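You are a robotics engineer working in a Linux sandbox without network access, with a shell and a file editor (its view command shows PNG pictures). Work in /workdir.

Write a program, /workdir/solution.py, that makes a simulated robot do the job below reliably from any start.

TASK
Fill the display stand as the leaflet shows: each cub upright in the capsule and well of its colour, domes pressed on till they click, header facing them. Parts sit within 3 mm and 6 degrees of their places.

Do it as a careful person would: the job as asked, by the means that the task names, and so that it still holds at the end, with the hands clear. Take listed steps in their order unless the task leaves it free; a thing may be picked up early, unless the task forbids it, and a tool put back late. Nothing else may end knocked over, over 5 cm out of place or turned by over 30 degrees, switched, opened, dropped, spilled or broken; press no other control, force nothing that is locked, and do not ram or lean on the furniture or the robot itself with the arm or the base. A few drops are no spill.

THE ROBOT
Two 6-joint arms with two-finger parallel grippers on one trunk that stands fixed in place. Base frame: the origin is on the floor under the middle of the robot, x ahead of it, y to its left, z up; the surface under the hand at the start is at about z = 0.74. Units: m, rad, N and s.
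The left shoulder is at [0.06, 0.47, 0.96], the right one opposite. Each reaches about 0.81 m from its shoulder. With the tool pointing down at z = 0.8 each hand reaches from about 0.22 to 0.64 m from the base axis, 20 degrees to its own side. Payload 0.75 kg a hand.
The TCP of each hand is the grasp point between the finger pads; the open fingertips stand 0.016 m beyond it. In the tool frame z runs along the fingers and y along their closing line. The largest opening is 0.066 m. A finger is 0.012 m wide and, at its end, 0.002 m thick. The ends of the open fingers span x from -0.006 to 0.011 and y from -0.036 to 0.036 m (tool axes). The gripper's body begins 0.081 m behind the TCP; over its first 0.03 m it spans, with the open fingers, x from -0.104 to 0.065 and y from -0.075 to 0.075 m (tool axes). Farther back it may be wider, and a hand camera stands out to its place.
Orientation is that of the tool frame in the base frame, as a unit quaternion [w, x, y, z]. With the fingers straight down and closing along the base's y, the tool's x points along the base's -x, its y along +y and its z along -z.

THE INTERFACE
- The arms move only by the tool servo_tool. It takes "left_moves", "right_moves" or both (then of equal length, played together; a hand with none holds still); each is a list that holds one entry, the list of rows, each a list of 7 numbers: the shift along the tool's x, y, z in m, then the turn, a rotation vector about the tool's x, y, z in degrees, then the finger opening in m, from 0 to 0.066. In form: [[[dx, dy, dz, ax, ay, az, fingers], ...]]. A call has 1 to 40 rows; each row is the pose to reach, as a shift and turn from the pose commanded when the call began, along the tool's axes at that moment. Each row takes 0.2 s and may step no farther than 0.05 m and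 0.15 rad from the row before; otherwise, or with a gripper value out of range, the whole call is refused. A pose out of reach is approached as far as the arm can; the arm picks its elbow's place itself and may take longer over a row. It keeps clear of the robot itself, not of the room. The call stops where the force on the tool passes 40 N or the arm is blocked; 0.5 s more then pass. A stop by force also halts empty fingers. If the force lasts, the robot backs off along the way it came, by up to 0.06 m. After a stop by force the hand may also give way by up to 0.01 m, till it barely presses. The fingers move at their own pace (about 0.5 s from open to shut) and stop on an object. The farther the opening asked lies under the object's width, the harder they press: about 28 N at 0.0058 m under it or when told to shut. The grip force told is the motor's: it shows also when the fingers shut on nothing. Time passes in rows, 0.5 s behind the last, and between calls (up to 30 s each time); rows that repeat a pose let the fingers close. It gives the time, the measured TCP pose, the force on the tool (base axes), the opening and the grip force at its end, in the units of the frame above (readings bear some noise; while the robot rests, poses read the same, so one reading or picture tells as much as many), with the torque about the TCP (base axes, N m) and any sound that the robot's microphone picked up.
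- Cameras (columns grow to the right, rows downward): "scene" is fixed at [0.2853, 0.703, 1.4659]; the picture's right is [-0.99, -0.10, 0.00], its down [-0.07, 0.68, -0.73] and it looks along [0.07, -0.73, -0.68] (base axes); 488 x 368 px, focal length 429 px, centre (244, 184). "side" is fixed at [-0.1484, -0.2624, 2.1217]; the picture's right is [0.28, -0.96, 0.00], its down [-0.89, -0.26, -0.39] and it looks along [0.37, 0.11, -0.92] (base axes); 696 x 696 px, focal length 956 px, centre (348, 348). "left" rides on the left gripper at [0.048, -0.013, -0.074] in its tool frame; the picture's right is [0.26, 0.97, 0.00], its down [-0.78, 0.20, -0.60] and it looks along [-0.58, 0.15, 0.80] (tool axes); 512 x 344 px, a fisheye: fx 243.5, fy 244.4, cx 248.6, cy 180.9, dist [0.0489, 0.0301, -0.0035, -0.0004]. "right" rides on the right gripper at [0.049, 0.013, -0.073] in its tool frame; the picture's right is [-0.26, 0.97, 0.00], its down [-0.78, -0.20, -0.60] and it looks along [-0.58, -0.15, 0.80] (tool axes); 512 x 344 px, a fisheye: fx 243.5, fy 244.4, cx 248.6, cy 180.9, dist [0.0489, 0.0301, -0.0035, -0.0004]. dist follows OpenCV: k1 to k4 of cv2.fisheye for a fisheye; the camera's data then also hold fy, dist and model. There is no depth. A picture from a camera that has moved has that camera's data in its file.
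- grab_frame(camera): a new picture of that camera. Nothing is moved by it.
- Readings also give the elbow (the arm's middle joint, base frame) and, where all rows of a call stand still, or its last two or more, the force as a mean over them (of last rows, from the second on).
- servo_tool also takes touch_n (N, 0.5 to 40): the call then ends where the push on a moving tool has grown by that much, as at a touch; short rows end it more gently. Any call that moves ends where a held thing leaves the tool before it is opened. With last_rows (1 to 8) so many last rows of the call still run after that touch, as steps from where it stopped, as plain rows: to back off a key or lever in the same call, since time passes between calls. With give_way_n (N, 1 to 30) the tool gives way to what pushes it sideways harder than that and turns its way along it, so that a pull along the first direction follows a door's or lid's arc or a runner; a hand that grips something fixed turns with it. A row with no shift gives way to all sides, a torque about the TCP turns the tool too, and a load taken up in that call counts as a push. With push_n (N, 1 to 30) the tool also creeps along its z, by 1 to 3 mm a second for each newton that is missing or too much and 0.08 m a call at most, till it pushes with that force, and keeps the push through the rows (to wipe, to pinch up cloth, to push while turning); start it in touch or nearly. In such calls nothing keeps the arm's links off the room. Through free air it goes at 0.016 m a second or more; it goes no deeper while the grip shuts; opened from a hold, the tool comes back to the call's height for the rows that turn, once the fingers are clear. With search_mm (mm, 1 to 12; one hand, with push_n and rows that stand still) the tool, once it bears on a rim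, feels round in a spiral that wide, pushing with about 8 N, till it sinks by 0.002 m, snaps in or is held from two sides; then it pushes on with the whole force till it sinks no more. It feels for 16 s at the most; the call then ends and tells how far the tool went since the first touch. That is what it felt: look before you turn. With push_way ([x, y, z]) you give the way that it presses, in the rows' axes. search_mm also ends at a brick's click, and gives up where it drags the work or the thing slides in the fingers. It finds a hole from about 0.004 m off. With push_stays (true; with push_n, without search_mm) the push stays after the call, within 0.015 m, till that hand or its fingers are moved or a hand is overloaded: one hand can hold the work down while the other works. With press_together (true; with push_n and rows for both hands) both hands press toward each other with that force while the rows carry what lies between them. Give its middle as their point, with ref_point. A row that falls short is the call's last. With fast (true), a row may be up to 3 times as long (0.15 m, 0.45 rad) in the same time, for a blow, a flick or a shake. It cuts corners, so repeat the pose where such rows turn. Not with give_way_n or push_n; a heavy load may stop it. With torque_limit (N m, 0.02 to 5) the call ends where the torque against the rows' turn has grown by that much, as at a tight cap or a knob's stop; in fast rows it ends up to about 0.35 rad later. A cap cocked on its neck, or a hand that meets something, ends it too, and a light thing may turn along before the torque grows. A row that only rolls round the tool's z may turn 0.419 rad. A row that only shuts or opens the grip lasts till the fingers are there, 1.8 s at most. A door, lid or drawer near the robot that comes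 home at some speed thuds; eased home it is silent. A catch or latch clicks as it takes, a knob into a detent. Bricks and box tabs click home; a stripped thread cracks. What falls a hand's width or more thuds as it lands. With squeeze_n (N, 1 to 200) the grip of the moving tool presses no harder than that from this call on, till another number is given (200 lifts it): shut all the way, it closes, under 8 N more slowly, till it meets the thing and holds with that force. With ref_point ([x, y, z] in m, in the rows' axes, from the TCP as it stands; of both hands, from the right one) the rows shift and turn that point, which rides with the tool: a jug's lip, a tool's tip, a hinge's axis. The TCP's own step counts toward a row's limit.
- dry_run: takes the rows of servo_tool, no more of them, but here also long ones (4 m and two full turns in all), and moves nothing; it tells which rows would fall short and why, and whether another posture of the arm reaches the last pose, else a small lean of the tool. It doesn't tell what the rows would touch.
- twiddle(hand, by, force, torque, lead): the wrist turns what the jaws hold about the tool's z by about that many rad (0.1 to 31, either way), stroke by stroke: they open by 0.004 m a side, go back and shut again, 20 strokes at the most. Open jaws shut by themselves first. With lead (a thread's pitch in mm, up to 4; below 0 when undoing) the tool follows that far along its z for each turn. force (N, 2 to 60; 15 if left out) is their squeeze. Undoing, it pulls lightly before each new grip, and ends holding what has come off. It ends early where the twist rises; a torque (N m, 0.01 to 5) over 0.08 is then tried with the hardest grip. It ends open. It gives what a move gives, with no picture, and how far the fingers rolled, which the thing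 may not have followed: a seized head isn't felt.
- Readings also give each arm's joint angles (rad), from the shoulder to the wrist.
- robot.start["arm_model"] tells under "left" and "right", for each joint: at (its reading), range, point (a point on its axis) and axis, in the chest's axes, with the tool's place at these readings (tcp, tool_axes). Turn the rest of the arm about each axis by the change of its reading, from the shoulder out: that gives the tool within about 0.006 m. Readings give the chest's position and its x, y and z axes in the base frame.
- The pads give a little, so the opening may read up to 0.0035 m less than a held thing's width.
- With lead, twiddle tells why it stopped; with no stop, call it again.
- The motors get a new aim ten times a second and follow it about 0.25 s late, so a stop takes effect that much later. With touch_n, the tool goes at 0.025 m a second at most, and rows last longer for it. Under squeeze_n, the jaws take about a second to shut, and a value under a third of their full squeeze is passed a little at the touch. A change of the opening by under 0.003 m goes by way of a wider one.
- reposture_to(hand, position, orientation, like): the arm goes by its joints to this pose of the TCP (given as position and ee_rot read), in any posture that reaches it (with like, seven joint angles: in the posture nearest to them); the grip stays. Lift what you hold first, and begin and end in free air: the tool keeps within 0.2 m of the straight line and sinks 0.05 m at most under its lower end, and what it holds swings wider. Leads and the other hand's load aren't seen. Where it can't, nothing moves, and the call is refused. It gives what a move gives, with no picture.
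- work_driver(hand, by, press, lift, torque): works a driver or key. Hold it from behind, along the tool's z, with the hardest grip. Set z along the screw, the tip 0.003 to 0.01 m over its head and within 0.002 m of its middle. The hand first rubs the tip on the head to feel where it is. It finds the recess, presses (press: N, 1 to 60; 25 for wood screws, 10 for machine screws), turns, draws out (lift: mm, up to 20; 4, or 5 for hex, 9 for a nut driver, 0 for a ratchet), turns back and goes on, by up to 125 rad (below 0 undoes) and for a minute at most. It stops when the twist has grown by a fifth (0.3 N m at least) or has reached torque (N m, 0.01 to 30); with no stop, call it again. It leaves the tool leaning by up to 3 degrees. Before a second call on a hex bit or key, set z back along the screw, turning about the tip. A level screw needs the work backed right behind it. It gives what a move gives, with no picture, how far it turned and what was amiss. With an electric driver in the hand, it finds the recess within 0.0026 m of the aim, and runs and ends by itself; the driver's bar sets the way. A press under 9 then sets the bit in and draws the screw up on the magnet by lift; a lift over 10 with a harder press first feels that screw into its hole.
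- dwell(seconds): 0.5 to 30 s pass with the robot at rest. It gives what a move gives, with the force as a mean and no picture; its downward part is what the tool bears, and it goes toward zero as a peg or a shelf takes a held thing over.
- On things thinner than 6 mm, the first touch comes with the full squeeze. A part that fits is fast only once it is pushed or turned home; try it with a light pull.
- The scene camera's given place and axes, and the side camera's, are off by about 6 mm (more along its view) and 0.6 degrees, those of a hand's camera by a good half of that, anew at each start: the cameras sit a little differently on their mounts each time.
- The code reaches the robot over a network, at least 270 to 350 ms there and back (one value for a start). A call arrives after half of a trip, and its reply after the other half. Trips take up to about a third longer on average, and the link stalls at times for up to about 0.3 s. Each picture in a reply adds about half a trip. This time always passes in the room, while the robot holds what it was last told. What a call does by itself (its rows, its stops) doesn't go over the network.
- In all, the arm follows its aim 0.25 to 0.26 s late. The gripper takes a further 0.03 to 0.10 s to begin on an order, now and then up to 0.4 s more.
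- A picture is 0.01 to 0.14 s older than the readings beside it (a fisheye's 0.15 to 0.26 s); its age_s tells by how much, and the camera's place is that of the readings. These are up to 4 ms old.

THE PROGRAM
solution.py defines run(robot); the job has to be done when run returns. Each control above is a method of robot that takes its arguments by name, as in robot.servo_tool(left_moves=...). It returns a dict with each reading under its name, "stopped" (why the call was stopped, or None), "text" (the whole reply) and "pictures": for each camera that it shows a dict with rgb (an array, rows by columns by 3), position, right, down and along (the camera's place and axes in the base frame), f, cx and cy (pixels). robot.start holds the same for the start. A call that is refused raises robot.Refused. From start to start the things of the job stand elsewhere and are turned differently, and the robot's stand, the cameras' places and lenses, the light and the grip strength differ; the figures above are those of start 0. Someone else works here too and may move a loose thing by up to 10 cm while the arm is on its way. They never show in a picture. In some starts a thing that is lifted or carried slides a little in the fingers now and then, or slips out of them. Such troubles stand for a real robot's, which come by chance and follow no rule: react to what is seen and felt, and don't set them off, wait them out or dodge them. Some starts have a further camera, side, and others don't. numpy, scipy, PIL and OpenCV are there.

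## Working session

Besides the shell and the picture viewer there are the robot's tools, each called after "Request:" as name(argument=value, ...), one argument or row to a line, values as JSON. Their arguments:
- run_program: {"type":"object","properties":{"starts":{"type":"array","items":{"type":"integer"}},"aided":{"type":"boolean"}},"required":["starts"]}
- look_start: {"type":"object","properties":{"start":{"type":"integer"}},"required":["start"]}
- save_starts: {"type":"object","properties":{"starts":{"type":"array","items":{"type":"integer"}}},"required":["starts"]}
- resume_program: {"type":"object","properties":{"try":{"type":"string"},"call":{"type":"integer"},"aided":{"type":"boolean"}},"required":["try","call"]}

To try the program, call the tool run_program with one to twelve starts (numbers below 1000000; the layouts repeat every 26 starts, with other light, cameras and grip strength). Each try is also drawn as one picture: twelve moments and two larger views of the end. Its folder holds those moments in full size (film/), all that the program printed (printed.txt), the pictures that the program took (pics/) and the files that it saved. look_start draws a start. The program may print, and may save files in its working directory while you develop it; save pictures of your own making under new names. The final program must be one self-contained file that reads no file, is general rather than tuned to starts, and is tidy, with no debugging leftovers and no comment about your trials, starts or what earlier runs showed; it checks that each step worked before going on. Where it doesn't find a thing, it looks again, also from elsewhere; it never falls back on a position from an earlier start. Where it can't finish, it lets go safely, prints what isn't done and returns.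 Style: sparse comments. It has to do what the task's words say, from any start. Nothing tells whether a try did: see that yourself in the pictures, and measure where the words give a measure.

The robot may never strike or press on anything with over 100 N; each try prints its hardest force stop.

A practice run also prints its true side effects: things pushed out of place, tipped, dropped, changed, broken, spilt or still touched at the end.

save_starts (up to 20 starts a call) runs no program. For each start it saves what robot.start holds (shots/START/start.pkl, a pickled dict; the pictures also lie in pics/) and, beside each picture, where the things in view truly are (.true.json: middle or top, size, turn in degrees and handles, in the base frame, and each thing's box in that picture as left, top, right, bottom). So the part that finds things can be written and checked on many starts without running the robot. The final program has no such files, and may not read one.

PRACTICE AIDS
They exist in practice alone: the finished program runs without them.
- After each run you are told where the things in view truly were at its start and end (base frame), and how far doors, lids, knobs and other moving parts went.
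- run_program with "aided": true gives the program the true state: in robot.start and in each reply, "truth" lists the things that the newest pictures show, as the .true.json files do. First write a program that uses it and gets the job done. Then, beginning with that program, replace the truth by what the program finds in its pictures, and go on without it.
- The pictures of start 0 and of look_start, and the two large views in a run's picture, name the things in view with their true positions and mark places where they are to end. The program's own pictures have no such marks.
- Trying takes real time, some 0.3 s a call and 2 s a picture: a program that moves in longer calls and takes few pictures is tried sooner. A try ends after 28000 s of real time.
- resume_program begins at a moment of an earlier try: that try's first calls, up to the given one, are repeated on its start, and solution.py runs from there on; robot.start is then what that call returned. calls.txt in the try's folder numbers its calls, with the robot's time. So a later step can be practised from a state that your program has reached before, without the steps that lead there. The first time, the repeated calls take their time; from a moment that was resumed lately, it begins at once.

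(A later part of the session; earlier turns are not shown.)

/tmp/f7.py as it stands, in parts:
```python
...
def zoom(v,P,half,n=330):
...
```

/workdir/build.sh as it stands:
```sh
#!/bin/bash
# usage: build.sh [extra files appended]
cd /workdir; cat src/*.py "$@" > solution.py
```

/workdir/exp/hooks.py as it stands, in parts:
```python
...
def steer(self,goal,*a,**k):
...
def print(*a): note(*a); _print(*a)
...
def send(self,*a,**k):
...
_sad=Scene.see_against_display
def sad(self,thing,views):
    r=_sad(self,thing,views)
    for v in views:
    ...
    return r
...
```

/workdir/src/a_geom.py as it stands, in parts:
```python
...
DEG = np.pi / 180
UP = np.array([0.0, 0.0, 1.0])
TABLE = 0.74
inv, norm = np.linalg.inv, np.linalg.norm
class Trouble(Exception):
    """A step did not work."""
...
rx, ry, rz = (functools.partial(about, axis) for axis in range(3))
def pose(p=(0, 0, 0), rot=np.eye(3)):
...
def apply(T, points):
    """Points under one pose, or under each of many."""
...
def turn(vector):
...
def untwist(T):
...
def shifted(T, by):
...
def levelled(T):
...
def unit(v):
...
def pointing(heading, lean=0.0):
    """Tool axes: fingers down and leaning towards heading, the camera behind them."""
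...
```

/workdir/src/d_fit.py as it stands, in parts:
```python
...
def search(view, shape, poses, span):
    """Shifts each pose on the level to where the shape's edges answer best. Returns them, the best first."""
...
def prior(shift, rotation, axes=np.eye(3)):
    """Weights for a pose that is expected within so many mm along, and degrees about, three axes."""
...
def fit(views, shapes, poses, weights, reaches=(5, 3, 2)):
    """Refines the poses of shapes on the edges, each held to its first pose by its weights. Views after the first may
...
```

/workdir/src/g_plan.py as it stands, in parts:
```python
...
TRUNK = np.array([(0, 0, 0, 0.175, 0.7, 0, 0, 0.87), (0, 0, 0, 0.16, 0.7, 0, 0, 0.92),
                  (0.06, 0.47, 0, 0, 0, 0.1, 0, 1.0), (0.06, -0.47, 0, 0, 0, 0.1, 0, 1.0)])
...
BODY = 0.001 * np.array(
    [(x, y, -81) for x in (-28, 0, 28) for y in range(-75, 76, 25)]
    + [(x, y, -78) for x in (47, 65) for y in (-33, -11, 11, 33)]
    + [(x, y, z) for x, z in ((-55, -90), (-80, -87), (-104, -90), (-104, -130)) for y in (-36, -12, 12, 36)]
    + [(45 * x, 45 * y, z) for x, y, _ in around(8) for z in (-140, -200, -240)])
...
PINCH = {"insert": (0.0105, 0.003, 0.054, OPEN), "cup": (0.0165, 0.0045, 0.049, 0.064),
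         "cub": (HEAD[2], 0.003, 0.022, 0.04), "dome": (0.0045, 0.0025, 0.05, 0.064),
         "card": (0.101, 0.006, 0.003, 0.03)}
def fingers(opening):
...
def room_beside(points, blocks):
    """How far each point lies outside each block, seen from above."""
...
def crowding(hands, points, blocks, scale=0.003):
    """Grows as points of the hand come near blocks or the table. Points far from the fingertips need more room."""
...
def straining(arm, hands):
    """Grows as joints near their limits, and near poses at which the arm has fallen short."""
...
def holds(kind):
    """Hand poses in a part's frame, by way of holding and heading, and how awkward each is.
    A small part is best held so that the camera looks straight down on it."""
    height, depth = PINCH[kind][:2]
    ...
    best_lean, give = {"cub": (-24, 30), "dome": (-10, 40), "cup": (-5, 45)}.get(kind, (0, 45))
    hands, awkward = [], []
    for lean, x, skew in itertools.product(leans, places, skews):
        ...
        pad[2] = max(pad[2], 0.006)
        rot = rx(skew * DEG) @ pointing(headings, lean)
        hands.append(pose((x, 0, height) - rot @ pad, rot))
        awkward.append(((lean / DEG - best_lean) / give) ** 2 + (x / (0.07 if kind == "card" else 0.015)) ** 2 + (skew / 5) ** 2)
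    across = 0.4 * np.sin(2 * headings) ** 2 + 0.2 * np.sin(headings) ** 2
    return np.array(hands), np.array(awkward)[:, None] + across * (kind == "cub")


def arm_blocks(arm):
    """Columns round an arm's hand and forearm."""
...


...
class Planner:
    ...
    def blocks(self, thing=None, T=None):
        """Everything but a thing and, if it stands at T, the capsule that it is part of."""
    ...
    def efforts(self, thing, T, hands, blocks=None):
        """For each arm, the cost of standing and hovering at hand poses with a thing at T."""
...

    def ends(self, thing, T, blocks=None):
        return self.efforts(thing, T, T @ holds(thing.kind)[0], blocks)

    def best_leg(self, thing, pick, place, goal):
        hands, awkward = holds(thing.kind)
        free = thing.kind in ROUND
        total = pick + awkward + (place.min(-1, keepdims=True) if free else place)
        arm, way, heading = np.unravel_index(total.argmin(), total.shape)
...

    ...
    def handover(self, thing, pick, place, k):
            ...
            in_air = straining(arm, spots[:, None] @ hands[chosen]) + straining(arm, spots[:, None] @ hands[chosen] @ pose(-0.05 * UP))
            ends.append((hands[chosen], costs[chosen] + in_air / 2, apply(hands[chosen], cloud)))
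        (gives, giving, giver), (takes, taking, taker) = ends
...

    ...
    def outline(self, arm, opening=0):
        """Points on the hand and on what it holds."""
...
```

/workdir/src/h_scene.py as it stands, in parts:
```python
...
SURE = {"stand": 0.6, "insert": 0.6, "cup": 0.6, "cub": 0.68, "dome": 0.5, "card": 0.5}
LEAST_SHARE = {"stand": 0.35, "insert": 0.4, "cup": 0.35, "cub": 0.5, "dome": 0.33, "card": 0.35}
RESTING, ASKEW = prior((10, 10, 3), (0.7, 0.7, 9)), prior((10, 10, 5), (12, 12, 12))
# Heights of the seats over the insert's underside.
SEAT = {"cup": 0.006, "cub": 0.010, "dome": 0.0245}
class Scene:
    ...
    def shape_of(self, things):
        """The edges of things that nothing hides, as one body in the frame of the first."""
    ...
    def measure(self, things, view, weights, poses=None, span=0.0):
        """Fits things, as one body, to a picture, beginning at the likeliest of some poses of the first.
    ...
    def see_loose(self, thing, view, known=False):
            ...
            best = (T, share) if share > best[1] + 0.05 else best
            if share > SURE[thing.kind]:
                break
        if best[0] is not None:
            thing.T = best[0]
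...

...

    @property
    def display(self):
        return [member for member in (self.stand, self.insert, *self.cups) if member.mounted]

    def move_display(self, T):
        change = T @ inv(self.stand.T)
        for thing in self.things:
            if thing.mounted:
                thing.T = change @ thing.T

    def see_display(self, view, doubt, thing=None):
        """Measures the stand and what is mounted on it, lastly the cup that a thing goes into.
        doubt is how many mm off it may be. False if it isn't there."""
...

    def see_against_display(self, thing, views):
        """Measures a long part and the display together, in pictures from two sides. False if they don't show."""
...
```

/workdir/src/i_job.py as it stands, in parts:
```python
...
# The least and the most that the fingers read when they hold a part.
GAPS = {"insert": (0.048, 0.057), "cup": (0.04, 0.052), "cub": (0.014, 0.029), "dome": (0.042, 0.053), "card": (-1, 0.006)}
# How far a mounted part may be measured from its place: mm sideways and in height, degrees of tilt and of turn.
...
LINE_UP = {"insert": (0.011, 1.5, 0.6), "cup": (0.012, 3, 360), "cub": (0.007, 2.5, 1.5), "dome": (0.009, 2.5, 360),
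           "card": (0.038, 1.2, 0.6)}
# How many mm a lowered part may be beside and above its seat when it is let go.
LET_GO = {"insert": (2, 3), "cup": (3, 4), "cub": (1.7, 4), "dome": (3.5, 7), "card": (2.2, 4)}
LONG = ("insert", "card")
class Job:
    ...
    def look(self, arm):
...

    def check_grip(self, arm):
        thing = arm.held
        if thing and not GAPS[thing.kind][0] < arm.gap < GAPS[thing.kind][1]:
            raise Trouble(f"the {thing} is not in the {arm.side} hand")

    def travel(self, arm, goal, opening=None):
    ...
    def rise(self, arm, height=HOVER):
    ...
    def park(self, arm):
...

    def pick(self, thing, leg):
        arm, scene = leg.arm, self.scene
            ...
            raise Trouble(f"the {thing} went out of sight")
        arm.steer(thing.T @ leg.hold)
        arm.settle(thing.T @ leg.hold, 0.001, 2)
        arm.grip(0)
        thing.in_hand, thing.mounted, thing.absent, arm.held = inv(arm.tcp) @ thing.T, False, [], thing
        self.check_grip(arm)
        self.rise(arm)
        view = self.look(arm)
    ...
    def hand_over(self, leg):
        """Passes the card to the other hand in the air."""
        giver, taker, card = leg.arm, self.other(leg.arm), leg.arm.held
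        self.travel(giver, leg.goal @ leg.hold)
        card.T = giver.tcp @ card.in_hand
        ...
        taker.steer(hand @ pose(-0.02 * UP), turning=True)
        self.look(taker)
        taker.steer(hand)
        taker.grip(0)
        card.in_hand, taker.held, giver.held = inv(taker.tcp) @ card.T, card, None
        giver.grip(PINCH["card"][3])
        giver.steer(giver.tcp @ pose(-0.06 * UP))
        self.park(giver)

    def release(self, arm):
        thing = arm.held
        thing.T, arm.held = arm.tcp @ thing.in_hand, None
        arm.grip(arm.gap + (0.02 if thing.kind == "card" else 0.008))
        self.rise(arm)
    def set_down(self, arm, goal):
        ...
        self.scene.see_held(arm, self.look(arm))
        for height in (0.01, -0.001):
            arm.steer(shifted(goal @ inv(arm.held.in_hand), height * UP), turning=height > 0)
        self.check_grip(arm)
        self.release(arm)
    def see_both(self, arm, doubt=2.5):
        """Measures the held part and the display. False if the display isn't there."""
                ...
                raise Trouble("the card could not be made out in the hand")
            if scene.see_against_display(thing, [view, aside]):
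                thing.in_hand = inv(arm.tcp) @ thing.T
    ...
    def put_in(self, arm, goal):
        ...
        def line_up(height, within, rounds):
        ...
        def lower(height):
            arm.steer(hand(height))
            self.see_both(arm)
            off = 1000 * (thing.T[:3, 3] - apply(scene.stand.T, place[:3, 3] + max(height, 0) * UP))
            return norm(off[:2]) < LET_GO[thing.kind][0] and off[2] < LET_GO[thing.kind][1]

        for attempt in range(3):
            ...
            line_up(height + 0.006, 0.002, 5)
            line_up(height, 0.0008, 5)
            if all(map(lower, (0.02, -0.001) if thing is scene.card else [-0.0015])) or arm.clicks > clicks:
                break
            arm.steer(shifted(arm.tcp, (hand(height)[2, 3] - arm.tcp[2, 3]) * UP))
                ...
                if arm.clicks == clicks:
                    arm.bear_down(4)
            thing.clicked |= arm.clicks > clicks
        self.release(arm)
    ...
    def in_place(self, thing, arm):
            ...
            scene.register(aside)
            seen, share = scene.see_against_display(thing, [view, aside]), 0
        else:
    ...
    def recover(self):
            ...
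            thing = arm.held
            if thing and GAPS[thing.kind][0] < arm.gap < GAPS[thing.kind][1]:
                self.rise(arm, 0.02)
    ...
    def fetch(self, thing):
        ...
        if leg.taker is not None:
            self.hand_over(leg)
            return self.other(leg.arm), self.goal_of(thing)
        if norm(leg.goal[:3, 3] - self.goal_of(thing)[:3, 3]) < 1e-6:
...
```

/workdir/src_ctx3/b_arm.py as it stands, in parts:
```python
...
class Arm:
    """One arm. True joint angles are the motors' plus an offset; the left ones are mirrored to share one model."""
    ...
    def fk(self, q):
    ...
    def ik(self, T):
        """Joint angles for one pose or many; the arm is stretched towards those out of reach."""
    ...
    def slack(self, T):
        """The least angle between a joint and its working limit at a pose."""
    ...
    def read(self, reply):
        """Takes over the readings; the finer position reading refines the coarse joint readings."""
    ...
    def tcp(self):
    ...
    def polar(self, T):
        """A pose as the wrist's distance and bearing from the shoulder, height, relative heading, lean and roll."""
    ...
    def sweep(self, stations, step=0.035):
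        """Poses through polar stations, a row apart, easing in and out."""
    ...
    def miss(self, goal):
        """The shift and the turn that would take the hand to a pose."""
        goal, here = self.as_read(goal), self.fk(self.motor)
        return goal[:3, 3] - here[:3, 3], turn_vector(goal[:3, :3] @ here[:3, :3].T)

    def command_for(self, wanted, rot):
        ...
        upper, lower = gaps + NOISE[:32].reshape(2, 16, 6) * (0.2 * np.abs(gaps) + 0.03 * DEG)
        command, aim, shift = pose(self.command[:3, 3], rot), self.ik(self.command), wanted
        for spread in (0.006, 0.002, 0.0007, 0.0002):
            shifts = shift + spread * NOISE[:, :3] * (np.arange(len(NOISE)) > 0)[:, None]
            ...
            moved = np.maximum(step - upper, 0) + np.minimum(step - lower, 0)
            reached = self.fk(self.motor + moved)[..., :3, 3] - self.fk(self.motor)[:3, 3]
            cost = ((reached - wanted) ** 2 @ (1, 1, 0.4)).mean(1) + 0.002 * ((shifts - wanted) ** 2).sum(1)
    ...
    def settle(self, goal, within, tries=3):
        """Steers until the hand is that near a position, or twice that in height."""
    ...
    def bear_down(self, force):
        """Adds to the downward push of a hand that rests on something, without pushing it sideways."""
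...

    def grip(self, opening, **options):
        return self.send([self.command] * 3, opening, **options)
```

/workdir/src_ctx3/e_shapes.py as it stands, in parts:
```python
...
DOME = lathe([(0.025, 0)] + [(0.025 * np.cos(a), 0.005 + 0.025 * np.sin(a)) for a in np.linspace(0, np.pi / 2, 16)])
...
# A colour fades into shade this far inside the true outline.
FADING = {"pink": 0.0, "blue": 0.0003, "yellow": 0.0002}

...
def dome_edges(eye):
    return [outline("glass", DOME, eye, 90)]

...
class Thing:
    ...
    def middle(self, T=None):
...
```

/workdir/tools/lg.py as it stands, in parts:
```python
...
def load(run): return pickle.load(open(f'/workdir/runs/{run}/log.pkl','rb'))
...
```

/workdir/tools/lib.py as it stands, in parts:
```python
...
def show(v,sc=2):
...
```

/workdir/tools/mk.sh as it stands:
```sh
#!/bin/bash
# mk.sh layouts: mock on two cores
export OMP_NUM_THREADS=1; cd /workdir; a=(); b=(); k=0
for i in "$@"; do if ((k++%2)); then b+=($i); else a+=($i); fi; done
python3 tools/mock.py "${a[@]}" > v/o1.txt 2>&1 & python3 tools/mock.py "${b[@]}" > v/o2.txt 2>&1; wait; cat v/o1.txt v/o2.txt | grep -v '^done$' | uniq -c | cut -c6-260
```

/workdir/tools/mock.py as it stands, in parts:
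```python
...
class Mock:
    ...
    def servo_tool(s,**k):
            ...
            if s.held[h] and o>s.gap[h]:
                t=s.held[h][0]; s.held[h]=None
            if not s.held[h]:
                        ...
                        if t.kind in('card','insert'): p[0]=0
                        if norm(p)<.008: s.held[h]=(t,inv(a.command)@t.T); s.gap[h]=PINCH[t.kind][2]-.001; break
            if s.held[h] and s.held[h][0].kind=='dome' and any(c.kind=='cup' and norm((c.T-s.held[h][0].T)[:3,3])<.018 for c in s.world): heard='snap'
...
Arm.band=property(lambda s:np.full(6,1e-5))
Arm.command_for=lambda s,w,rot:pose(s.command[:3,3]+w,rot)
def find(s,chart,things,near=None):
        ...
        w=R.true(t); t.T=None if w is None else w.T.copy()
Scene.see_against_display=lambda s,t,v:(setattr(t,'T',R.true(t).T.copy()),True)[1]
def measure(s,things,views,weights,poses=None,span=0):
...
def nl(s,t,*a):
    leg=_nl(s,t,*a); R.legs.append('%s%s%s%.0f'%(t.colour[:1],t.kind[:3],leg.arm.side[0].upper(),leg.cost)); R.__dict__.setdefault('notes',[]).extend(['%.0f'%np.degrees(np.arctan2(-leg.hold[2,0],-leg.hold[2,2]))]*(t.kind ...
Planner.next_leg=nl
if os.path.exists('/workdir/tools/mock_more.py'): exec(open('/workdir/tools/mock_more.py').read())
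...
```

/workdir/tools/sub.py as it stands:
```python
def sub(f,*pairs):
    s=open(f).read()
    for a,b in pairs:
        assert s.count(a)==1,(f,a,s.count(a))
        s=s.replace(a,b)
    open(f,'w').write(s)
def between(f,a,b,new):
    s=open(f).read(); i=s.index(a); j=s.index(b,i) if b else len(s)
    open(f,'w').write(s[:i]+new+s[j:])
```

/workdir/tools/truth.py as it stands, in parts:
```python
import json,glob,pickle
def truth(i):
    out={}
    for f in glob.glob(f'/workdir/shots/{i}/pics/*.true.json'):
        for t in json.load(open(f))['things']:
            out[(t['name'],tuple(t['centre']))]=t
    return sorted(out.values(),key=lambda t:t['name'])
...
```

```bash
cd /workdir && export OMP_NUM_THREADS=1; python3 - <<'E'
exec(open('/workdir/tools/lib.py').read())
for run,lo,hi in(('025_start9',450,480),('024_start4',355,380),('025_start5',620,660),('025_start20',412,424),('025_start20',560,580)):
    L=load(run); print(run,' '.join('%d:%.1f/%.1f'%(e['n'],e['o']['left_finger_gap']*1000,e['o']['right_finger_gap']*1000) for e in L if e['k']=='call' and lo<=e['n']<=hi and min(e['o']['left_finger_gap'],e['o']['right_finger_gap'])<.01))
E
python3 tools/series.py 025_start20 "card holder"; python3 tools/series.py 025_start9 "card holder"; python3 tools/series.py 025_start5 "header card" 617 | cut -c1-1300;  python3 tools/calls.py 025_start20 414 420
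```

```text
025_start9 457:2.9/55.3 458:1.4/55.3 459:1.4/55.3 461:1.4/55.3 462:1.4/65.9 464:1.4/30.1 465:1.4/30.1 467:1.4/30.1 468:1.4/0.0 469:30.7/0.0 470:30.7/0.0 471:30.7/0.0 472:30.7/0.0 473:30.7/0.0 474:30.7/0.0 476:66.1/0.0 479:66.1/0.0
024_start4 361:1.5/56.2 362:1.5/56.2 363:1.5/56.2 365:1.5/56.2 366:1.5/66.0 368:1.5/29.8 369:1.5/29.8 371:1.5/29.8 372:1.5/1.4 373:30.3/1.4 374:30.3/1.4 375:30.3/1.4 376:30.3/1.4 378:66.2/1.4
025_start5 626:1.7/56.4 627:1.4/56.4 628:1.4/56.4 630:1.4/56.4 632:1.4/66.1 635:1.4/66.1 638:1.4/66.1 639:1.4/66.1 640:1.4/66.1 643:1.4/66.1 644:1.4/66.1 645:1.4/66.1 648:1.4/66.1 651:1.4/66.1 654:1.4/66.1 655:1.4/66.1 658:1.4/66.1 659:1.4/66.1
025_start20 417:3.0/56.3 418:1.5/56.3 419:1.4/56.3 421:1.4/56.3 423:1.4/66.3
025_start20 562:1.4/66.3 565:1.4/66.3 566:1.4/66.3 567:1.4/66.3 568:1.4/66.3 570:1.4/66.3 573:1.4/66.3 576:1.4/66.3 577:1.4/66.3 578:1.4/66.3 580:1.4/66.3
8 surve: 645 246 752 y-112.0 t0 | 420 pick: 669 237 752 y-114.0 t0
8 surve: 642 187 752 y-120.0 t0 | 460 pick: 662 174 752 y-120.0 t0
617 in_pl: 561 296 801 y-61.0 t2 | 629 pick: 554 294 846 y-61.0 t11 | 631 see_b: 466 27 888 y50.0 t10 | 633 see_b: 466 26 888 y50.0 t10 | 636 see_b: 462 24 866 y52.0 t7 | 641 see_b: 462 26 854 y52.0 t8 | 646 see_b: 462 25 854 y52.0 t6 | 649 see_b: 464 24 853 y52.0 t7 | 652 see_b: 464 23 859 y54.0 t6 | 656 see_b: 465 20 855 y54.0 t5 | 660 see_b: 466 19 855 y54.0 t6 | 663 see_b: 465 21 852 y54.0 t5 | 666 see_b: 466 21 835 y54.0 t3 | 672 see_b: 466 20 860 y54.0 t6 | 677 see_b: 465 21 853 y54.0 t4 | 680 see_b: 466 21 844 y54.0 t4 | 685 see_b: 463 23 850 y54.0 t3 | 689 see_b: 459 27 851 y53.0 t2 | 693 see_b: 452 32 834 y51.0 t1 | 696 see_b: 454 30 847 y51.0 t0 | 700 see_b: 457 31 840 y50.0 t0 | 703 see_b: 457 31 839 y50.0 t0 | 707 see_b: 458 31 833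 y50.0 t1 | 708 see_b: 458 31 833 y50.0 t0 | 711 see_b: 458 31 834 y50.0 t0 | 715 see_b: 456 33 833 y50.0 t1 | 718 see_b: 456 33 834 y50.0 t1 | 721 see_b: 460 28 827 y51.0 t1 | 724 see_b: 461 28 803 y51.0 t1 | 729 in_pl: 460 29 803 y51.0 t0
414 l steer    0.0   0.0   0.0 |   0.0   0.0   0.0 | cmd   1.4   6.9   3.6 | gap 30.4 F 13 -4 2  
416 l steer    1.6   0.7 -19.2 |   0.0  -0.7  -0.0 | cmd  -0.5   7.3  -4.1 | gap 30.4 F 5 -2 3  
417 l grip     1.8   1.7 -19.5 |  -0.1  -0.6   0.2 | cmd  -0.7   6.3  -3.8 | gap 3.0 F -2 0 5  
418 l steer    0.1   3.1 -13.4 |   0.4   0.7   0.4 | cmd   3.1   3.2   7.9 | gap 1.5 F -21 4 0  
419 l steer    3.1   0.8  30.8 |  -0.4  -1.4  -0.5 | cmd   2.5   3.7  20.1 | gap 1.4 F -5 0 -6  
```

```bash
cd /workdir
python3 - <<'E'
import sys; sys.path.insert(0,'tools')
from sub import *
sub('src/b_arm.py',
('''    @property
    def band(self)''','''    @property
    def tip(self):
        """The point that is steered, in the tool's frame: the foot of what the hand holds."""
        return self.held.in_hand[:, 3] if self.held else np.eye(4)[3]

    @property
    def sag(self):
        """The middle of each joint's band, as it shows while the hand is in free air."""
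        return self.ik(self.command) - self.motor - self.play * self.band / 2

    @property
    def band(self)'''),
('''        return goal[:3, 3] - here[:3, 3], turn_vector''','''        return (goal - here)[:3] @ self.tip, turn_vector'''),
('''self.fk(self.motor + moved)[..., :3, 3] - self.fk(self.motor)[:3, 3]''','''(self.fk(self.motor + moved) - self.fk(self.motor))[..., :3, :] @ self.tip'''),
('''        command, aim, shift = pose(self.command[:3, 3], rot), self.ik(self.command), wanted
''','''        command = pose(self.command[:3] @ self.tip - rot @ self.tip[:3], rot)
        aim, shift = self.ik(self.command), wanted
'''),
('''    def grip(self''','''    def unload(self, sag):
        """Takes back a push, so that the hand stays where it is when it lets go."""
        self.send([self.fk(self.motor + sag)] * 3)
        self.play = np.zeros(6)

    def descend(self, goal, tries=2):
        """Lowers the hand to a position or till it meets something. Returns how far above it the hand stays."""
        sag = self.sag
        for _ in range(tries):
            self.steer(goal)
            shift = self.miss(goal)[0]
            if shift[2] < -0.001:
                self.unload(sag)
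            if norm(shift * (1, 1, 0.7)) < 0.001:
                break
        return -self.miss(goal)[0][2]

    def grip(self'''))
sub('src/e_shapes.py',('"blue": 0.0003, "yellow": 0.0002}','"blue": 0.00045, "yellow": 0.00045}'),
('outline("glass", DOME, eye, 90)','outline("glass", 0.975 * DOME, eye, 90)'))
sub('src/g_plan.py',
('''    """Hand poses in a part's frame, by way of holding and heading, and how awkward each is.
    A small part is best held so that the camera looks straight down on it."""''',
'''    """Hand poses in a part's frame, by way of holding and heading, as it is picked and once the fingers have squared it,
    and how awkward each is. A small part is best held under the camera, and a cub by its face and the back of its head."""'''),
('hands, awkward = [], []','picking, holding, awkward = [], [], []'),
('''        rot = rx(skew * DEG) @ pointing(headings, lean)
        hands.append(pose((x, 0, height) - rot @ pad, rot))
''','''        for hands, rot in ((picking, rx(skew * DEG) @ pointing(headings, lean)), (holding, pointing(headings, lean))):
            hands.append(pose((x, 0, height) - rot @ pad, rot))
'''),
('''    across = 0.4 * np.sin(2 * headings) ** 2 + 0.2 * np.sin(headings) ** 2
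    return np.array(hands), np.array(awkward)''','''    across = np.minimum((np.sin(headings) / 0.15) ** 2, 2.5) + 2.5 * np.minimum((np.sin(2 * headings) / 0.7) ** 2, 1)
    return np.array(picking), np.array(holding), np.array(awkward)'''),
('''    def ends(self, thing, T, blocks=None):
        return self.efforts(thing, T, T @ holds(thing.kind)[0], blocks)
''','''    def ends(self, thing, T, blocks=None):
        return self.efforts(thing, T, T @ holds(thing.kind)[T is not thing.T], blocks)
'''),
('''        hands, awkward = holds(thing.kind)
        free =''','''        hands, _, awkward = holds(thing.kind)
        free ='''),
('''        hands, awkward = holds(thing.kind)
        hands, ends = hands.reshape(-1, 4, 4), []
''','''        picking, hands, awkward = holds(thing.kind)
        picking, hands, ends = picking.reshape(-1, 4, 4), hands.reshape(-1, 4, 4), []
'''),
('ends.append((hands[chosen], costs','ends.append((picking[chosen], costs'),
('''def arm_blocks(''','''def squared(in_hand):
    """A flat-sided part's pose in the hand, once the fingers have squared it."""
    pad, normal = pose((0.003, 0, 0.013)), in_hand[:3, 1] * np.sign(in_hand[1, 1])
    T = pad @ pose(rot=turn(np.arccos(min(normal[1], 1)) * unit(np.cross(normal, (0, 1, 0))))) @ inv(pad) @ in_hand
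    return shifted(T, (0, -T[1, 3], 0))


def arm_blocks('''))
between('src/h_scene.py','    def see_against_display',None,'''    def see_against_display(self, thing, views, weights):
        """Measures a long part and the display together, in pictures from two sides. False if they don't show."""
        (stand, share, _), (T, own_share, _) = fit(
            views, [self.shape_of(self.display), self.shape_of([thing])], [levelled(self.stand.T), thing.T],
            [prior((5, 5, 5), (0.4, 0.4, 2)), weights])
        if share < LEAST_SHARE["stand"] or own_share < LEAST_SHARE[thing.kind]:
            return False
        self.move_display(stand)
        thing.T = T
        return True

    def see_held(self, arm, view):
        """Measures how a thing sits between the fingers, where it may have slid. False if it can't be made out."""
        thing, hand = arm.held, arm.tcp
        shifts, turns, slides = IN_HAND[thing.kind]
        weights = prior(shifts, turns, hand[:3, :3])
        if thing is self.card:
            thing.T = hand @ squared(thing.in_hand)
        T, share = self.measure([thing], view, weights)
        if share < SURE[thing.kind]:
            pad = pose((0.003, 0, 0.013))
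            slid = [hand @ pad @ pose((0, 0, z), ry(angle * DEG)) @ inv(hand @ pad) @ thing.T
                    for z in (0, 0.004) for angle in slides]
            T, share = max((T, share), self.measure([thing], view, weights / 1.5, slid, 0.0075),
                           key=lambda result: result[1] + 0.1 * (result[0] is T))
        if share > LEAST_SHARE[thing.kind]:
            thing.T, thing.in_hand = T, inv(hand) @ T
        return share > LEAST_SHARE[thing.kind]
''')
sub('src/h_scene.py',('# Heights of the seats','''# How freely a part sits in the hand, in mm and degrees along the tool's axes, and the angles it may swing by.
# A dome's outline says nothing of its tilt.
IN_HAND = {"insert": ((3, 1.5, 2), (0.7, 3, 0.7), range(-8, 9, 4)), "cup": ((3, 1.5, 2), (3, 4, 3), range(-30, 31, 10)),
           "cub": ((3, 1.5, 2), (3, 4, 3), range(-30, 31, 10)), "dome": ((3, 1.5, 2), (0.1, 0.1, 0.1), [0]),
           "card": ((4, 0.2, 4), (0.1, 4, 0.1), range(-20, 21, 4))}
# Heights of the seats'''),
('''            if share > SURE[thing.kind]:
                break
        if best''','''            if share > SURE[thing.kind] or thing.kind == "dome" and share > LEAST_SHARE["dome"]:
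                break
        if best'''))
sub('src/i_job.py',
('"card": (-1, 0.006)','"card": (0.0006, 0.006)'),
('"card": (0.038, 1.2, 0.6)','"card": (0.036, 1.2, 0.6)'),('"card": (2.2, 4)','"card": (4.5, 5)'),
('''        arm.steer(thing.T @ leg.hold)
        arm.settle(thing.T @ leg.hold, 0.001, 2)
        arm.grip(0)
        thing.in_hand, thing.mounted, thing.absent, arm.held = inv(arm.tcp) @ thing.T, False, [], thing
        self.check_grip(arm)
''','''        if arm.descend(thing.T @ leg.hold) > 0.009:
            self.rise(arm)
            raise Trouble(f"the fingers met something over the {thing}")
        self.take(arm, thing)
        self.check_grip(arm)
'''),
('''    def pick(self''','''    def take(self, arm, thing):
        arm.grip(0)
        thing.in_hand, thing.mounted, thing.absent, arm.held = inv(arm.tcp) @ thing.T, False, [], thing
        if thing.kind in LONG:
            thing.in_hand = squared(thing.in_hand)

    def pick(self'''),
('self.travel(giver, leg.goal @ leg.hold)','self.travel(giver, leg.goal @ inv(card.in_hand))'),
('''        self.look(taker)
        taker.steer(hand)
        taker.grip(0)
        card.in_hand, taker.held, giver.held = inv(taker.tcp) @ card.T, card, None
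        giver.grip(PINCH["card"][3])
        giver.steer(giver.tcp @ pose(-0.06 * UP))
        self.park(giver)
''','''        self.look(taker)
        taker.steer(hand)
        given = card.in_hand
        self.take(taker, card)
        leaving = giver if self.holds(taker) else taker
        leaving.held, card.in_hand = None, card.in_hand if leaving is giver else given
        leaving.grip(PINCH["card"][3])
        leaving.steer(leaving.tcp @ pose(-0.06 * UP))
        self.park(leaving)
        return leaving is giver
'''),
('"""Passes the card to the other hand in the air."""','"""Passes the card to the other hand in the air. False if that hand missed it."""'),
('''    def check_grip(self, arm):
        thing = arm.held
        if thing and not GAPS[thing.kind][0] < arm.gap < GAPS[thing.kind][1]:
            raise Trouble(f"the {thing} is not in the {arm.side} hand")
''','''    def holds(self, arm):
        return arm.held and GAPS[arm.held.kind][0] < arm.gap < GAPS[arm.held.kind][1]

    def check_grip(self, arm):
        if arm.held and not self.holds(arm):
            raise Trouble(f"the {arm.held} is not in the {arm.side} hand")
'''),
('if thing and GAPS[thing.kind][0] < arm.gap < GAPS[thing.kind][1]:','if self.holds(arm):'),
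('''            self.hand_over(leg)
''','''            if not any(self.hand_over(leg) for _ in range(3)):
                raise Trouble("the card could not be handed over")
'''),
('''arm.grip(arm.gap + (0.02 if thing.kind == "card" else 0.008))''','''arm.grip(arm.gap + 0.008 if thing.kind == "cub" else PINCH[thing.kind][3])'''),
('''        for height in (0.01, -0.001):
            arm.steer(shifted(goal @ inv(arm.held.in_hand), height * UP), turning=height > 0)
''','''        arm.steer(shifted(goal @ inv(arm.held.in_hand), 0.012 * UP), turning=True)
        arm.descend(shifted(goal @ inv(arm.held.in_hand), -0.005 * UP), 1)
'''),
('''            if scene.see_against_display(thing, [view, aside]):''','''            if scene.see_against_display(thing, [view, aside], prior((4, 0.7, 4), (0.7, 2, 0.7), arm.tcp[:3, :3])):'''),
('scene.see_against_display(thing, [view, aside]), 0','scene.see_against_display(thing, [view, aside], prior((4, 4, 4), (2, 2, 2))), 0'),
('''            arm.steer(hand(height))
            self.see_both(arm)
            off = 1000 * (thing.T[:3, 3] - apply(scene.stand.T, place[:3, 3] + max(height, 0) * UP))
            return norm(off[:2]) < LET_GO[thing.kind][0] and off[2] < LET_GO[thing.kind][1]
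''','''            arm.descend(hand(height), 1 + (thing is scene.card))
            self.see_both(arm)
            ends = np.outer((-1, 1), (thing.sizes[0, 2], 0, 0))
            off = 1000 * (apply(inv(scene.stand.T @ place) @ thing.T, ends) - ends - max(height, 0) * UP)
            return norm(off[:, :2], axis=1).max() < LET_GO[thing.kind][0] and off[:, 2].max() < LET_GO[thing.kind][1]
'''),
('(0.02, -0.001) if thing is scene.card else [-0.0015]','(0.02, -0.002) if thing is scene.card else [-0.003]'),
('''            line_up(height, 0.0008, 5)
''','''            line_up(height, 0.0008, 5)
            sag = arm.sag
'''),
('''                    arm.bear_down(4)
''','''                    arm.bear_down(5)
            arm.unload(sag)
'''))
sub('tools/mock.py',('lambda s,t,v:','lambda s,t,v,w:'),('Arm.command_for=lambda s,w,rot:pose(s.command[:3,3]+w,rot)','Arm.command_for=lambda s,w,rot:pose(s.command[:3]@s.tip-rot@s.tip[:3]+w,rot)'),
("s.held[h]=(t,inv(a.command)@t.T);","s.held={k:None if v and v[0] is t else v for k,v in s.held.items()}; s.held[h]=(t,squared(inv(a.command)@t.T) if t.kind=='card' else inv(a.command)@t.T);"),
("['%.0f'%np.degrees(np.arctan2(-leg.hold[2,0],-leg.hold[2,2]))]","['%.0f/%.0f'%(np.degrees(np.arctan2(-leg.hold[2,0],-leg.hold[2,2])),np.degrees(np.arcsin(abs(leg.hold[0,1]))))]"))
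sub('exp/hooks.py',('def sad(self,thing,views):\n    r=_sad(self,thing,views)','def sad(self,thing,views,w):\n    r=_sad(self,thing,views,w)'))
E
tools/mk.sh 1 5 9 20 8 17 22 0
```

```text
 8 the insert does not sit right
 1 the insert could not be put in place
 1 not done: insert, pink cup, blue cup, yellow cup, pink cub, blue cub, yellow cub, pink dome, blue dome, yellow dome, card
 1 1 n 297 slack 0.18 insL5 insL5 insL5 insL5 insL5 insL5 insL5 legs 8 27s
 8 the insert does not sit right
 1 the insert could not be put in place
 1 not done: insert, pink cup, blue cup, yellow cup, pink cub, blue cub, yellow cub, pink dome, blue dome, yellow dome, card
 1 9 n 297 slack 0.11 insR6 insR6 insR6 insR6 insR6 insR6 insR6 legs 8 19s
 8 the insert does not sit right
 1 the insert could not be put in place
 1 not done: insert, pink cup, blue cup, yellow cup, pink cub, blue cub, yellow cub, pink dome, blue dome, yellow dome, card
 1 8 n 297 slack 0.28 insL5 insL5 insL5 insL5 insL5 insL5 insL5 legs 8 22s
 7 the insert does not sit right
 1 the insert could not be put in place
 1 not done: insert, pink cup, blue cup, yellow cup, pink cub, blue cub, yellow cub, pink dome, blue dome, yellow dome, card
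 1 22 n 282 slack 0.11 insR5 insR6 insR6 insR6 insR6 insR6 insR6 legs 8 19s
 7 the insert does not sit right
 1 the insert could not be put in place
 1 not done: insert, pink cup, blue cup, yellow cup, pink cub, blue cub, yellow cub, pink dome, blue dome, yellow dome, card
 1 5 n 283 slack 0.18 insL5 insR6 insR6 insR6 insR6 insR6 insR6 legs 8 26s
 8 the insert does not sit right
 1 the insert could not be put in place
 1 not done: insert, pink cup, blue cup, yellow cup, pink cub, blue cub, yellow cub, pink dome, blue dome, yellow dome, card
 1 20 n 298 slack 0.10 insR5 insR5 insR5 insR5 insR5 insR5 insR5 legs 8 26s
 8 the insert does not sit right
 1 the insert could not be put in place
 1 not done: insert, pink cup, blue cup, yellow cup, pink cub, blue cub, yellow cub, pink dome, blue dome, yellow dome, card
 1 17 n 297 slack 0.14 insR6 insR6 insR6 insR6 insR6 insR6 insR6 legs 8 22s
 8 the insert does not sit right
 1 the insert could not be put in place
 1 not done: insert, pink cup, blue cup, yellow cup, pink cub, blue cub, yellow cub, pink dome, blue dome, yellow dome, card
 1 0 n 298 slack 0.12 insR5 insR5 insR5 insR5 insR5 insR5 insR5 legs 8 18s
```

```bash
cd /workdir && sed -i 's/self\.holds(/self.gripping(/; s/def holds(self, arm)/def gripping(self, arm)/' src/i_job.py && python3 - <<'E'
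import sys; sys.path.insert(0,'tools')
from sub import *
sub('tools/mock.py',("t=s.held[h][0]; s.held[h]=None","t=s.held[h][0]; s.held[h]=None; t.T=shifted(t.T,(0.003 if t.T[2,3]>TABLE+.002 else TABLE-t.T[2,3])*UP)"))
E
tools/mk.sh 1 5 9 20 8 17 22 0
```

```text
 1 1 n 327 slack 0.06  legs 11 40s -30/0 -30/0 -22/0
 1 9 n 371 slack -0.09 pcubR19 ycubL4 carL33 legs 13 46s 53/30 -22/0 -38/0 -22/0 -22/0
 1 the yellow cup is not in the left hand
 1 8 n 391 slack -0.13 bcubL31 pdomR4 pdomL34 legs 14 40s -22/0 -22/50 -22/0 -22/0
 1 22 n 415 slack -0.18 insR5 ycupR6 pcubL4 bcubL4 ycubL25 ycubL4 ydomR8 ydomL38 carL18 legs 15 54s -38/80 -38/80 45/80 -38/90
 1 5 n 358 slack 0.04 insL5 ycubL4 carL11 legs 12 49s 7/0 -30/80 -30/80
 1 20 n 387 slack -0.07 pcubL7 ycubL4 carL21 legs 13 54s -30/90 -22/0 -30/0 -22/0 -30/0
 1 17 n 399 slack -0.14 pcubL39 bcubL4 ycubL4 carL18 legs 14 51s -45/0 -22/0 -22/0 -22/0 -30/0 -30/0
 1 0 n 393 slack 0.01 bcubL4 ycubL18 legs 14 38s -22/0 -22/0 -22/0 -22/0 60/80 -30/0
```

```bash
cd /workdir && sed -i 's|(np.sin(2 \* headings) / 0.7)|(np.sin(2 * headings) / 0.5)|' src/g_plan.py && python3 - <<'E'
import sys; sys.path.insert(0,'tools')
from sub import *
sub('tools/mock.py',("; return leg\n","""
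    if leg.cost>10 and os.environ.get('WHY'):
        pick,place=(s.ends(t,T,s.blocks(t,T)) for T in (t.T,a[0])); H=t.T@leg.hold; bl=s.blocks(t,t.T)
        near=sorted((room_beside(t.middle(),o.blocks()).min(),str(o)) for o in s.things if o is not t and o.T is not None)[:2]
        print('  %s at %s pick %.0f place %.0f | lean %.0f slack %.2f strain %.0f fing %.0f body %.0f'%(t,t.middle().round(3),pick.min(),place.min(),np.degrees(np.arctan2(-leg.hold[2,0],-leg.hold[2,2])),leg.arm.slack(shifted(H,.054*UP)),straining(leg.arm,shifted(H,.054*UP)),crowding(H[None],fingers(PINCH[t.kind][3]),bl)[0],crowding(H[None],BODY,bl)[0]),' '.join('%s %.0f'%(n,d*1000) for d,n in near))
    return leg
"""))
E
WHY=1 tools/mk.sh 8 17 22 0 9 23 25 16
```

```text
 1 the yellow cup is not in the left hand
 1   blue cub at [0.63  0.333 0.758] pick 23 place 0 | lean -22 slack 0.10 strain 1 fing 0 body 22 holder 52 card 74
 1   pink dome at [ 0.31 -0.03  0.75] pick 33 place 0 | lean -15 slack -0.13 strain 34 fing 193 body 0 cup tray 70 stand 117
 1 8 n 391 slack -0.13 bcubL31 pdomR4 pdomL34 legs 14 39s -22/0 -22/50 -22/0 -22/0
 1   yellow cub at [0.764 0.267 0.758] pick 9 place 0 | lean 45 slack -0.07 strain 5 fing 0 body 3 holder 124 card 146
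 1   yellow dome at [ 0.34 -0.07  0.75] pick 33 place 2 | lean -45 slack -0.17 strain 35 fing 193 body 9095 stand 111 insert 135
 1   card at [0.615 0.273 0.801] pick 0 place 0 | lean 20 slack -0.00 strain 2 fing 0 body 0 holder -24 cub tray 68
 1 22 n 415 slack -0.18 insR5 ycupR6 pcubL5 bcubL5 ycubL25 ycubL4 ydomR8 ydomL38 carL18 legs 15 55s -38/80 -38/80 45/80 -38/90
 1   pink cub at [0.63  0.001 0.758] pick 3 place 0 | lean 53 slack 0.06 strain 1 fing 0 body 1 stand 71 insert 100
 1   card at [0.643 0.186 0.801] pick 6 place 0 | lean 5 slack -0.09 strain 6 fing 0 body 0 holder -25 cub tray 118
 1 9 n 371 slack -0.09 pcubR19 ycubL4 carL33 legs 13 38s 53/30 -22/0 -38/0 -22/0 -22/0
 1   insert at [0.232 0.008 0.747] pick 33 place 0 | lean 40 slack -0.04 strain 3 fing 3205 body 112583 stand 92 pink dome 157
 1 25 n 332 slack -0.11 insR35 ycubL4 legs 11 37s -30/90 -15/90 -22/10
 1   pink cub at [0.734 0.187 0.758] pick 33 place 0 | lean -45 slack -0.11 strain 33 fing 309 body 454 holder 46 card 68
 1   card at [0.663 0.146 0.801] pick 0 place 0 | lean -40 slack -0.00 strain 2 fing 0 body 0 holder -24 cub tray 138
 1 17 n 399 slack -0.14 pcubL39 bcubL4 ycubL4 carL18 legs 14 56s -45/0 -22/0 -22/0 -22/0 -30/0 -30/0
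 1   yellow cub at [0.379 0.318 0.749] pick 3 place 0 | lean 60 slack 0.11 strain 1 fing 0 body 0 cub tray 42 holder 169
 1 0 n 393 slack 0.01 bcubL4 ycubL19 legs 14 38s -22/0 -22/0 -22/0 -22/0 60/80 -30/0
 1   yellow dome at [0.593 0.065 0.755] pick 33 place 0 | lean -22 slack -0.11 strain 33 fing 243 body 1493 stand 54 insert 60
 1 23 n 341 slack -0.10 bcupR4 ydomL33 legs 12 37s -22/90 -30/0 -15/0
 1   insert at [ 0.24  -0.025  0.747] pick 33 place 0 | lean -35 slack -0.03 strain 3 fing 692 body 18404 stand 66 cub tray 141
 1 16 n 357 slack -0.10 insL34 pcubL4 bcubL4 carL5 legs 11 47s 30/0 -38/90 -15/0
```

```bash
cd /workdir && export OMP_NUM_THREADS=1; cat > v/ins.py <<'E'
exec(open('/workdir/tools/lib.py').read())
print(' | '.join('%d: %.3f %.3f %d'%(i,*t['centre'][:2],t['yaw']) for i in range(26) for t in pickle.load(open('v/truth%d.pkl'%i,'rb')) if t['name']=='well insert' and t['centre'][0]<0.3))
out=pickle.load(open('runs/023_start1/probe.pkl','rb'))
print(out[3][3][:600])
E
python3 v/ins.py; ls -t v/*.py | head -5
```

```text
1: 0.260 0.033 -80 | 11: 0.263 -0.013 -89 | 12: 0.288 -0.090 97 | 14: 0.261 0.026 -97 | 15: 0.259 0.063 118 | 16: 0.240 -0.025 95 | 18: 0.247 -0.054 -91 | 25: 0.232 0.008 -93
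left hand would fall short: row 14, 15, 16, 17 (row 14: the arm would meet the robot's body; short by 0.02 m and 0.0 rad; no clear posture reaches the last pose from here)
v/ins.py
v/creep.py
v/plan3.py
v/t1.py
v/cubcal.py
```

```bash
cd /workdir && cat > exp/e13.py <<'E'
import pickle,re
def run(robot):
    for side in('left','right'):
        A=Arm(robot,side)
        for heading in(90,-90):
            line=''
            for lean in(-45,-30,-15,0,15,30,45):
                for skew in(0,7):
                    rot=ry(skew*DEG)@pointing(heading*DEG,lean*DEG)
                    Ts=[pose((x,0.0,0.764),rot) for x in np.arange(0.28,0.195,-0.004)]
                    if A.slack(Ts[10])<-0.1: line+=' --'; continue
                    P=list(A.sweep([A.polar(A.tcp),A.polar(shifted(Ts[0],(0,0,.15)))],0.2))+Ts; rows=[]
                    for T in P:
                        x=untwist(inv(A.command)@T); rows.append([*x[:3].tolist(),*np.degrees(x[3:]).tolist(),0.066])
                    try: t=robot.dry_run(**{side+'_moves':[rows]})['text']
                    except robot.Refused as e: line+=' R'; continue
                    m=re.search(r'\(row (\d+): the arm would meet',t)
                    line+=' %.0f'%(P[int(m.group(1))-2][0,3]*1000) if m else ' ok' if 'short' not in t else ' ?'
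                line+=' |'
            print(side,heading,line)
E
./build.sh exp/e13.py
```

```text
(no output)
```

Request:
run_program(
  starts=[25],
  aided=true,
)

```text
start 25: the program ran to its end; ended at 13 s after 36 calls; force stops 0; side effects: none; picture: runs/026_start25/film.png
truly, at the start (base frame, m): display stand middle [0.366, 0.039, 0.759], turned -84.0 degrees; well insert middle [0.232, 0.008, 0.747], turned -93.0 degrees; header card middle [0.482, 0.307, 0.801], turned -88.0 degrees; pink capsule cup middle [0.413, -0.228, 0.755], turned -110.0 degrees; pink cub middle [0.21, 0.203, 0.758], turned -95.0 degrees; blue capsule cup middle [0.241, -0.3, 0.755], turned -111.0 degrees; blue cub middle [0.422, 0.216, 0.758], turned -85.0 degrees; yellow capsule cup middle [0.307, -0.384, 0.751], turned -78.0 degrees; yellow cub middle [0.492, 0.154, 0.758], turned 10.0 degrees; capsule dome middle [0.358, -0.124, 0.755], turned -146.0 degrees; capsule dome middle [0.313, -0.217, 0.759], turned -75.0 degrees; capsule dome middle [0.471, -0.056, 0.755], turned -38.0 degrees; cub tray middle [0.32, 0.3, 0.748], turned -90.0 degrees; card holder middle [0.481, 0.307, 0.752], turned -88.0 degrees; capsule tray middle [0.34, -0.25, 0.748], turned -90.0 degrees; leaflet middle [0.631, -0.092, 0.873], turned -87.0 degrees
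truly, at the end (base frame, m): display stand middle [0.366, 0.039, 0.759], turned -84.0 degrees; well insert middle [0.232, 0.008, 0.747], turned -93.0 degrees; header card middle [0.482, 0.307, 0.801], turned -88.0 degrees; pink capsule cup middle [0.413, -0.228, 0.755], turned -110.0 degrees; pink cub middle [0.21, 0.203, 0.758], turned -95.0 degrees; blue capsule cup middle [0.241, -0.3, 0.755], turned -111.0 degrees; blue cub middle [0.422, 0.216, 0.758], turned -85.0 degrees; yellow capsule cup middle [0.307, -0.384, 0.751], turned -78.0 degrees; yellow cub middle [0.492, 0.154, 0.758], turned 10.0 degrees; capsule dome middle [0.358, -0.124, 0.755], turned -146.0 degrees; capsule dome middle [0.313, -0.217, 0.759], turned -75.0 degrees; capsule dome middle [0.471, -0.056, 0.755], turned -38.0 degrees; cub tray middle [0.32, 0.3, 0.748], turned -90.0 degrees; card holder middle [0.481, 0.307, 0.752], turned -88.0 degrees; capsule tray middle [0.34, -0.25, 0.748], turned -90.0 degrees; leaflet middle [0.631, -0.092, 0.873], turned -87.0 degrees
left 90  -- 244 | 248 240 | 232 228 | 232 224 | 232 228 | -- -- | -- -- |
left -90  -- -- | -- -- | 232 228 | 232 224 | 232 228 | 248 240 | -- 240 |
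right 90  -- -- | -- -- | 232 228 | 232 228 | 232 228 | 248 236 | -- 244 |
right -90  -- 244 | 248 240 | 232 228 | 232 224 | 232 228 | -- -- | -- -- |
```

```bash
cd /workdir && export OMP_NUM_THREADS=1; cat > v/trunk.py <<'E'
exec(open('/workdir/tools/lib.py').read())
import re
out=pickle.load(open('runs/023_start1/probe.pkl','rb')); pts=np.r_[fingers(0.064),BODY]
def room(T,B):
    P=apply(T,pts); return np.maximum(room_beside(P,B),P[:,2:]-B[:,7]).min()*1000
for top,x2 in((0.87,0.16),(0.85,0.16),(0.83,0.16),(0.82,0.16)):
    B=TRUNK.copy(); B[0,7]=top; B[1,3]=x2; hit=[]; free=[]
    for side,P,n,t in out:
        m=re.search(r'\(row (\d+): the arm would meet',t)
        if m and int(m.group(1))>len(P)-n+1: k=int(m.group(1))-1; hit.append(room(P[k],B)); free.append(room(P[k-1],B))
    print(top,len(hit),'room at first blocked',np.percentile(hit,[50,90,97,100]).round(0),'last free',np.percentile(free,[0,10,50]).round(0))
E
python3 v/trunk.py
```

```text
0.87 251 room at first blocked [-24. -10.  -9.  -6.] last free [-75. -30.  -7.]
0.85 251 room at first blocked [-22. -10.  -7.  -0.] last free [-75. -30.  -4.]
0.83 251 room at first blocked [-19.  -7.  -4.   1.] last free [-75. -30.  -2.]
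0.82 251 room at first blocked [-19.  -6.  -1.   7.] last free [-75. -30.  -2.]
```

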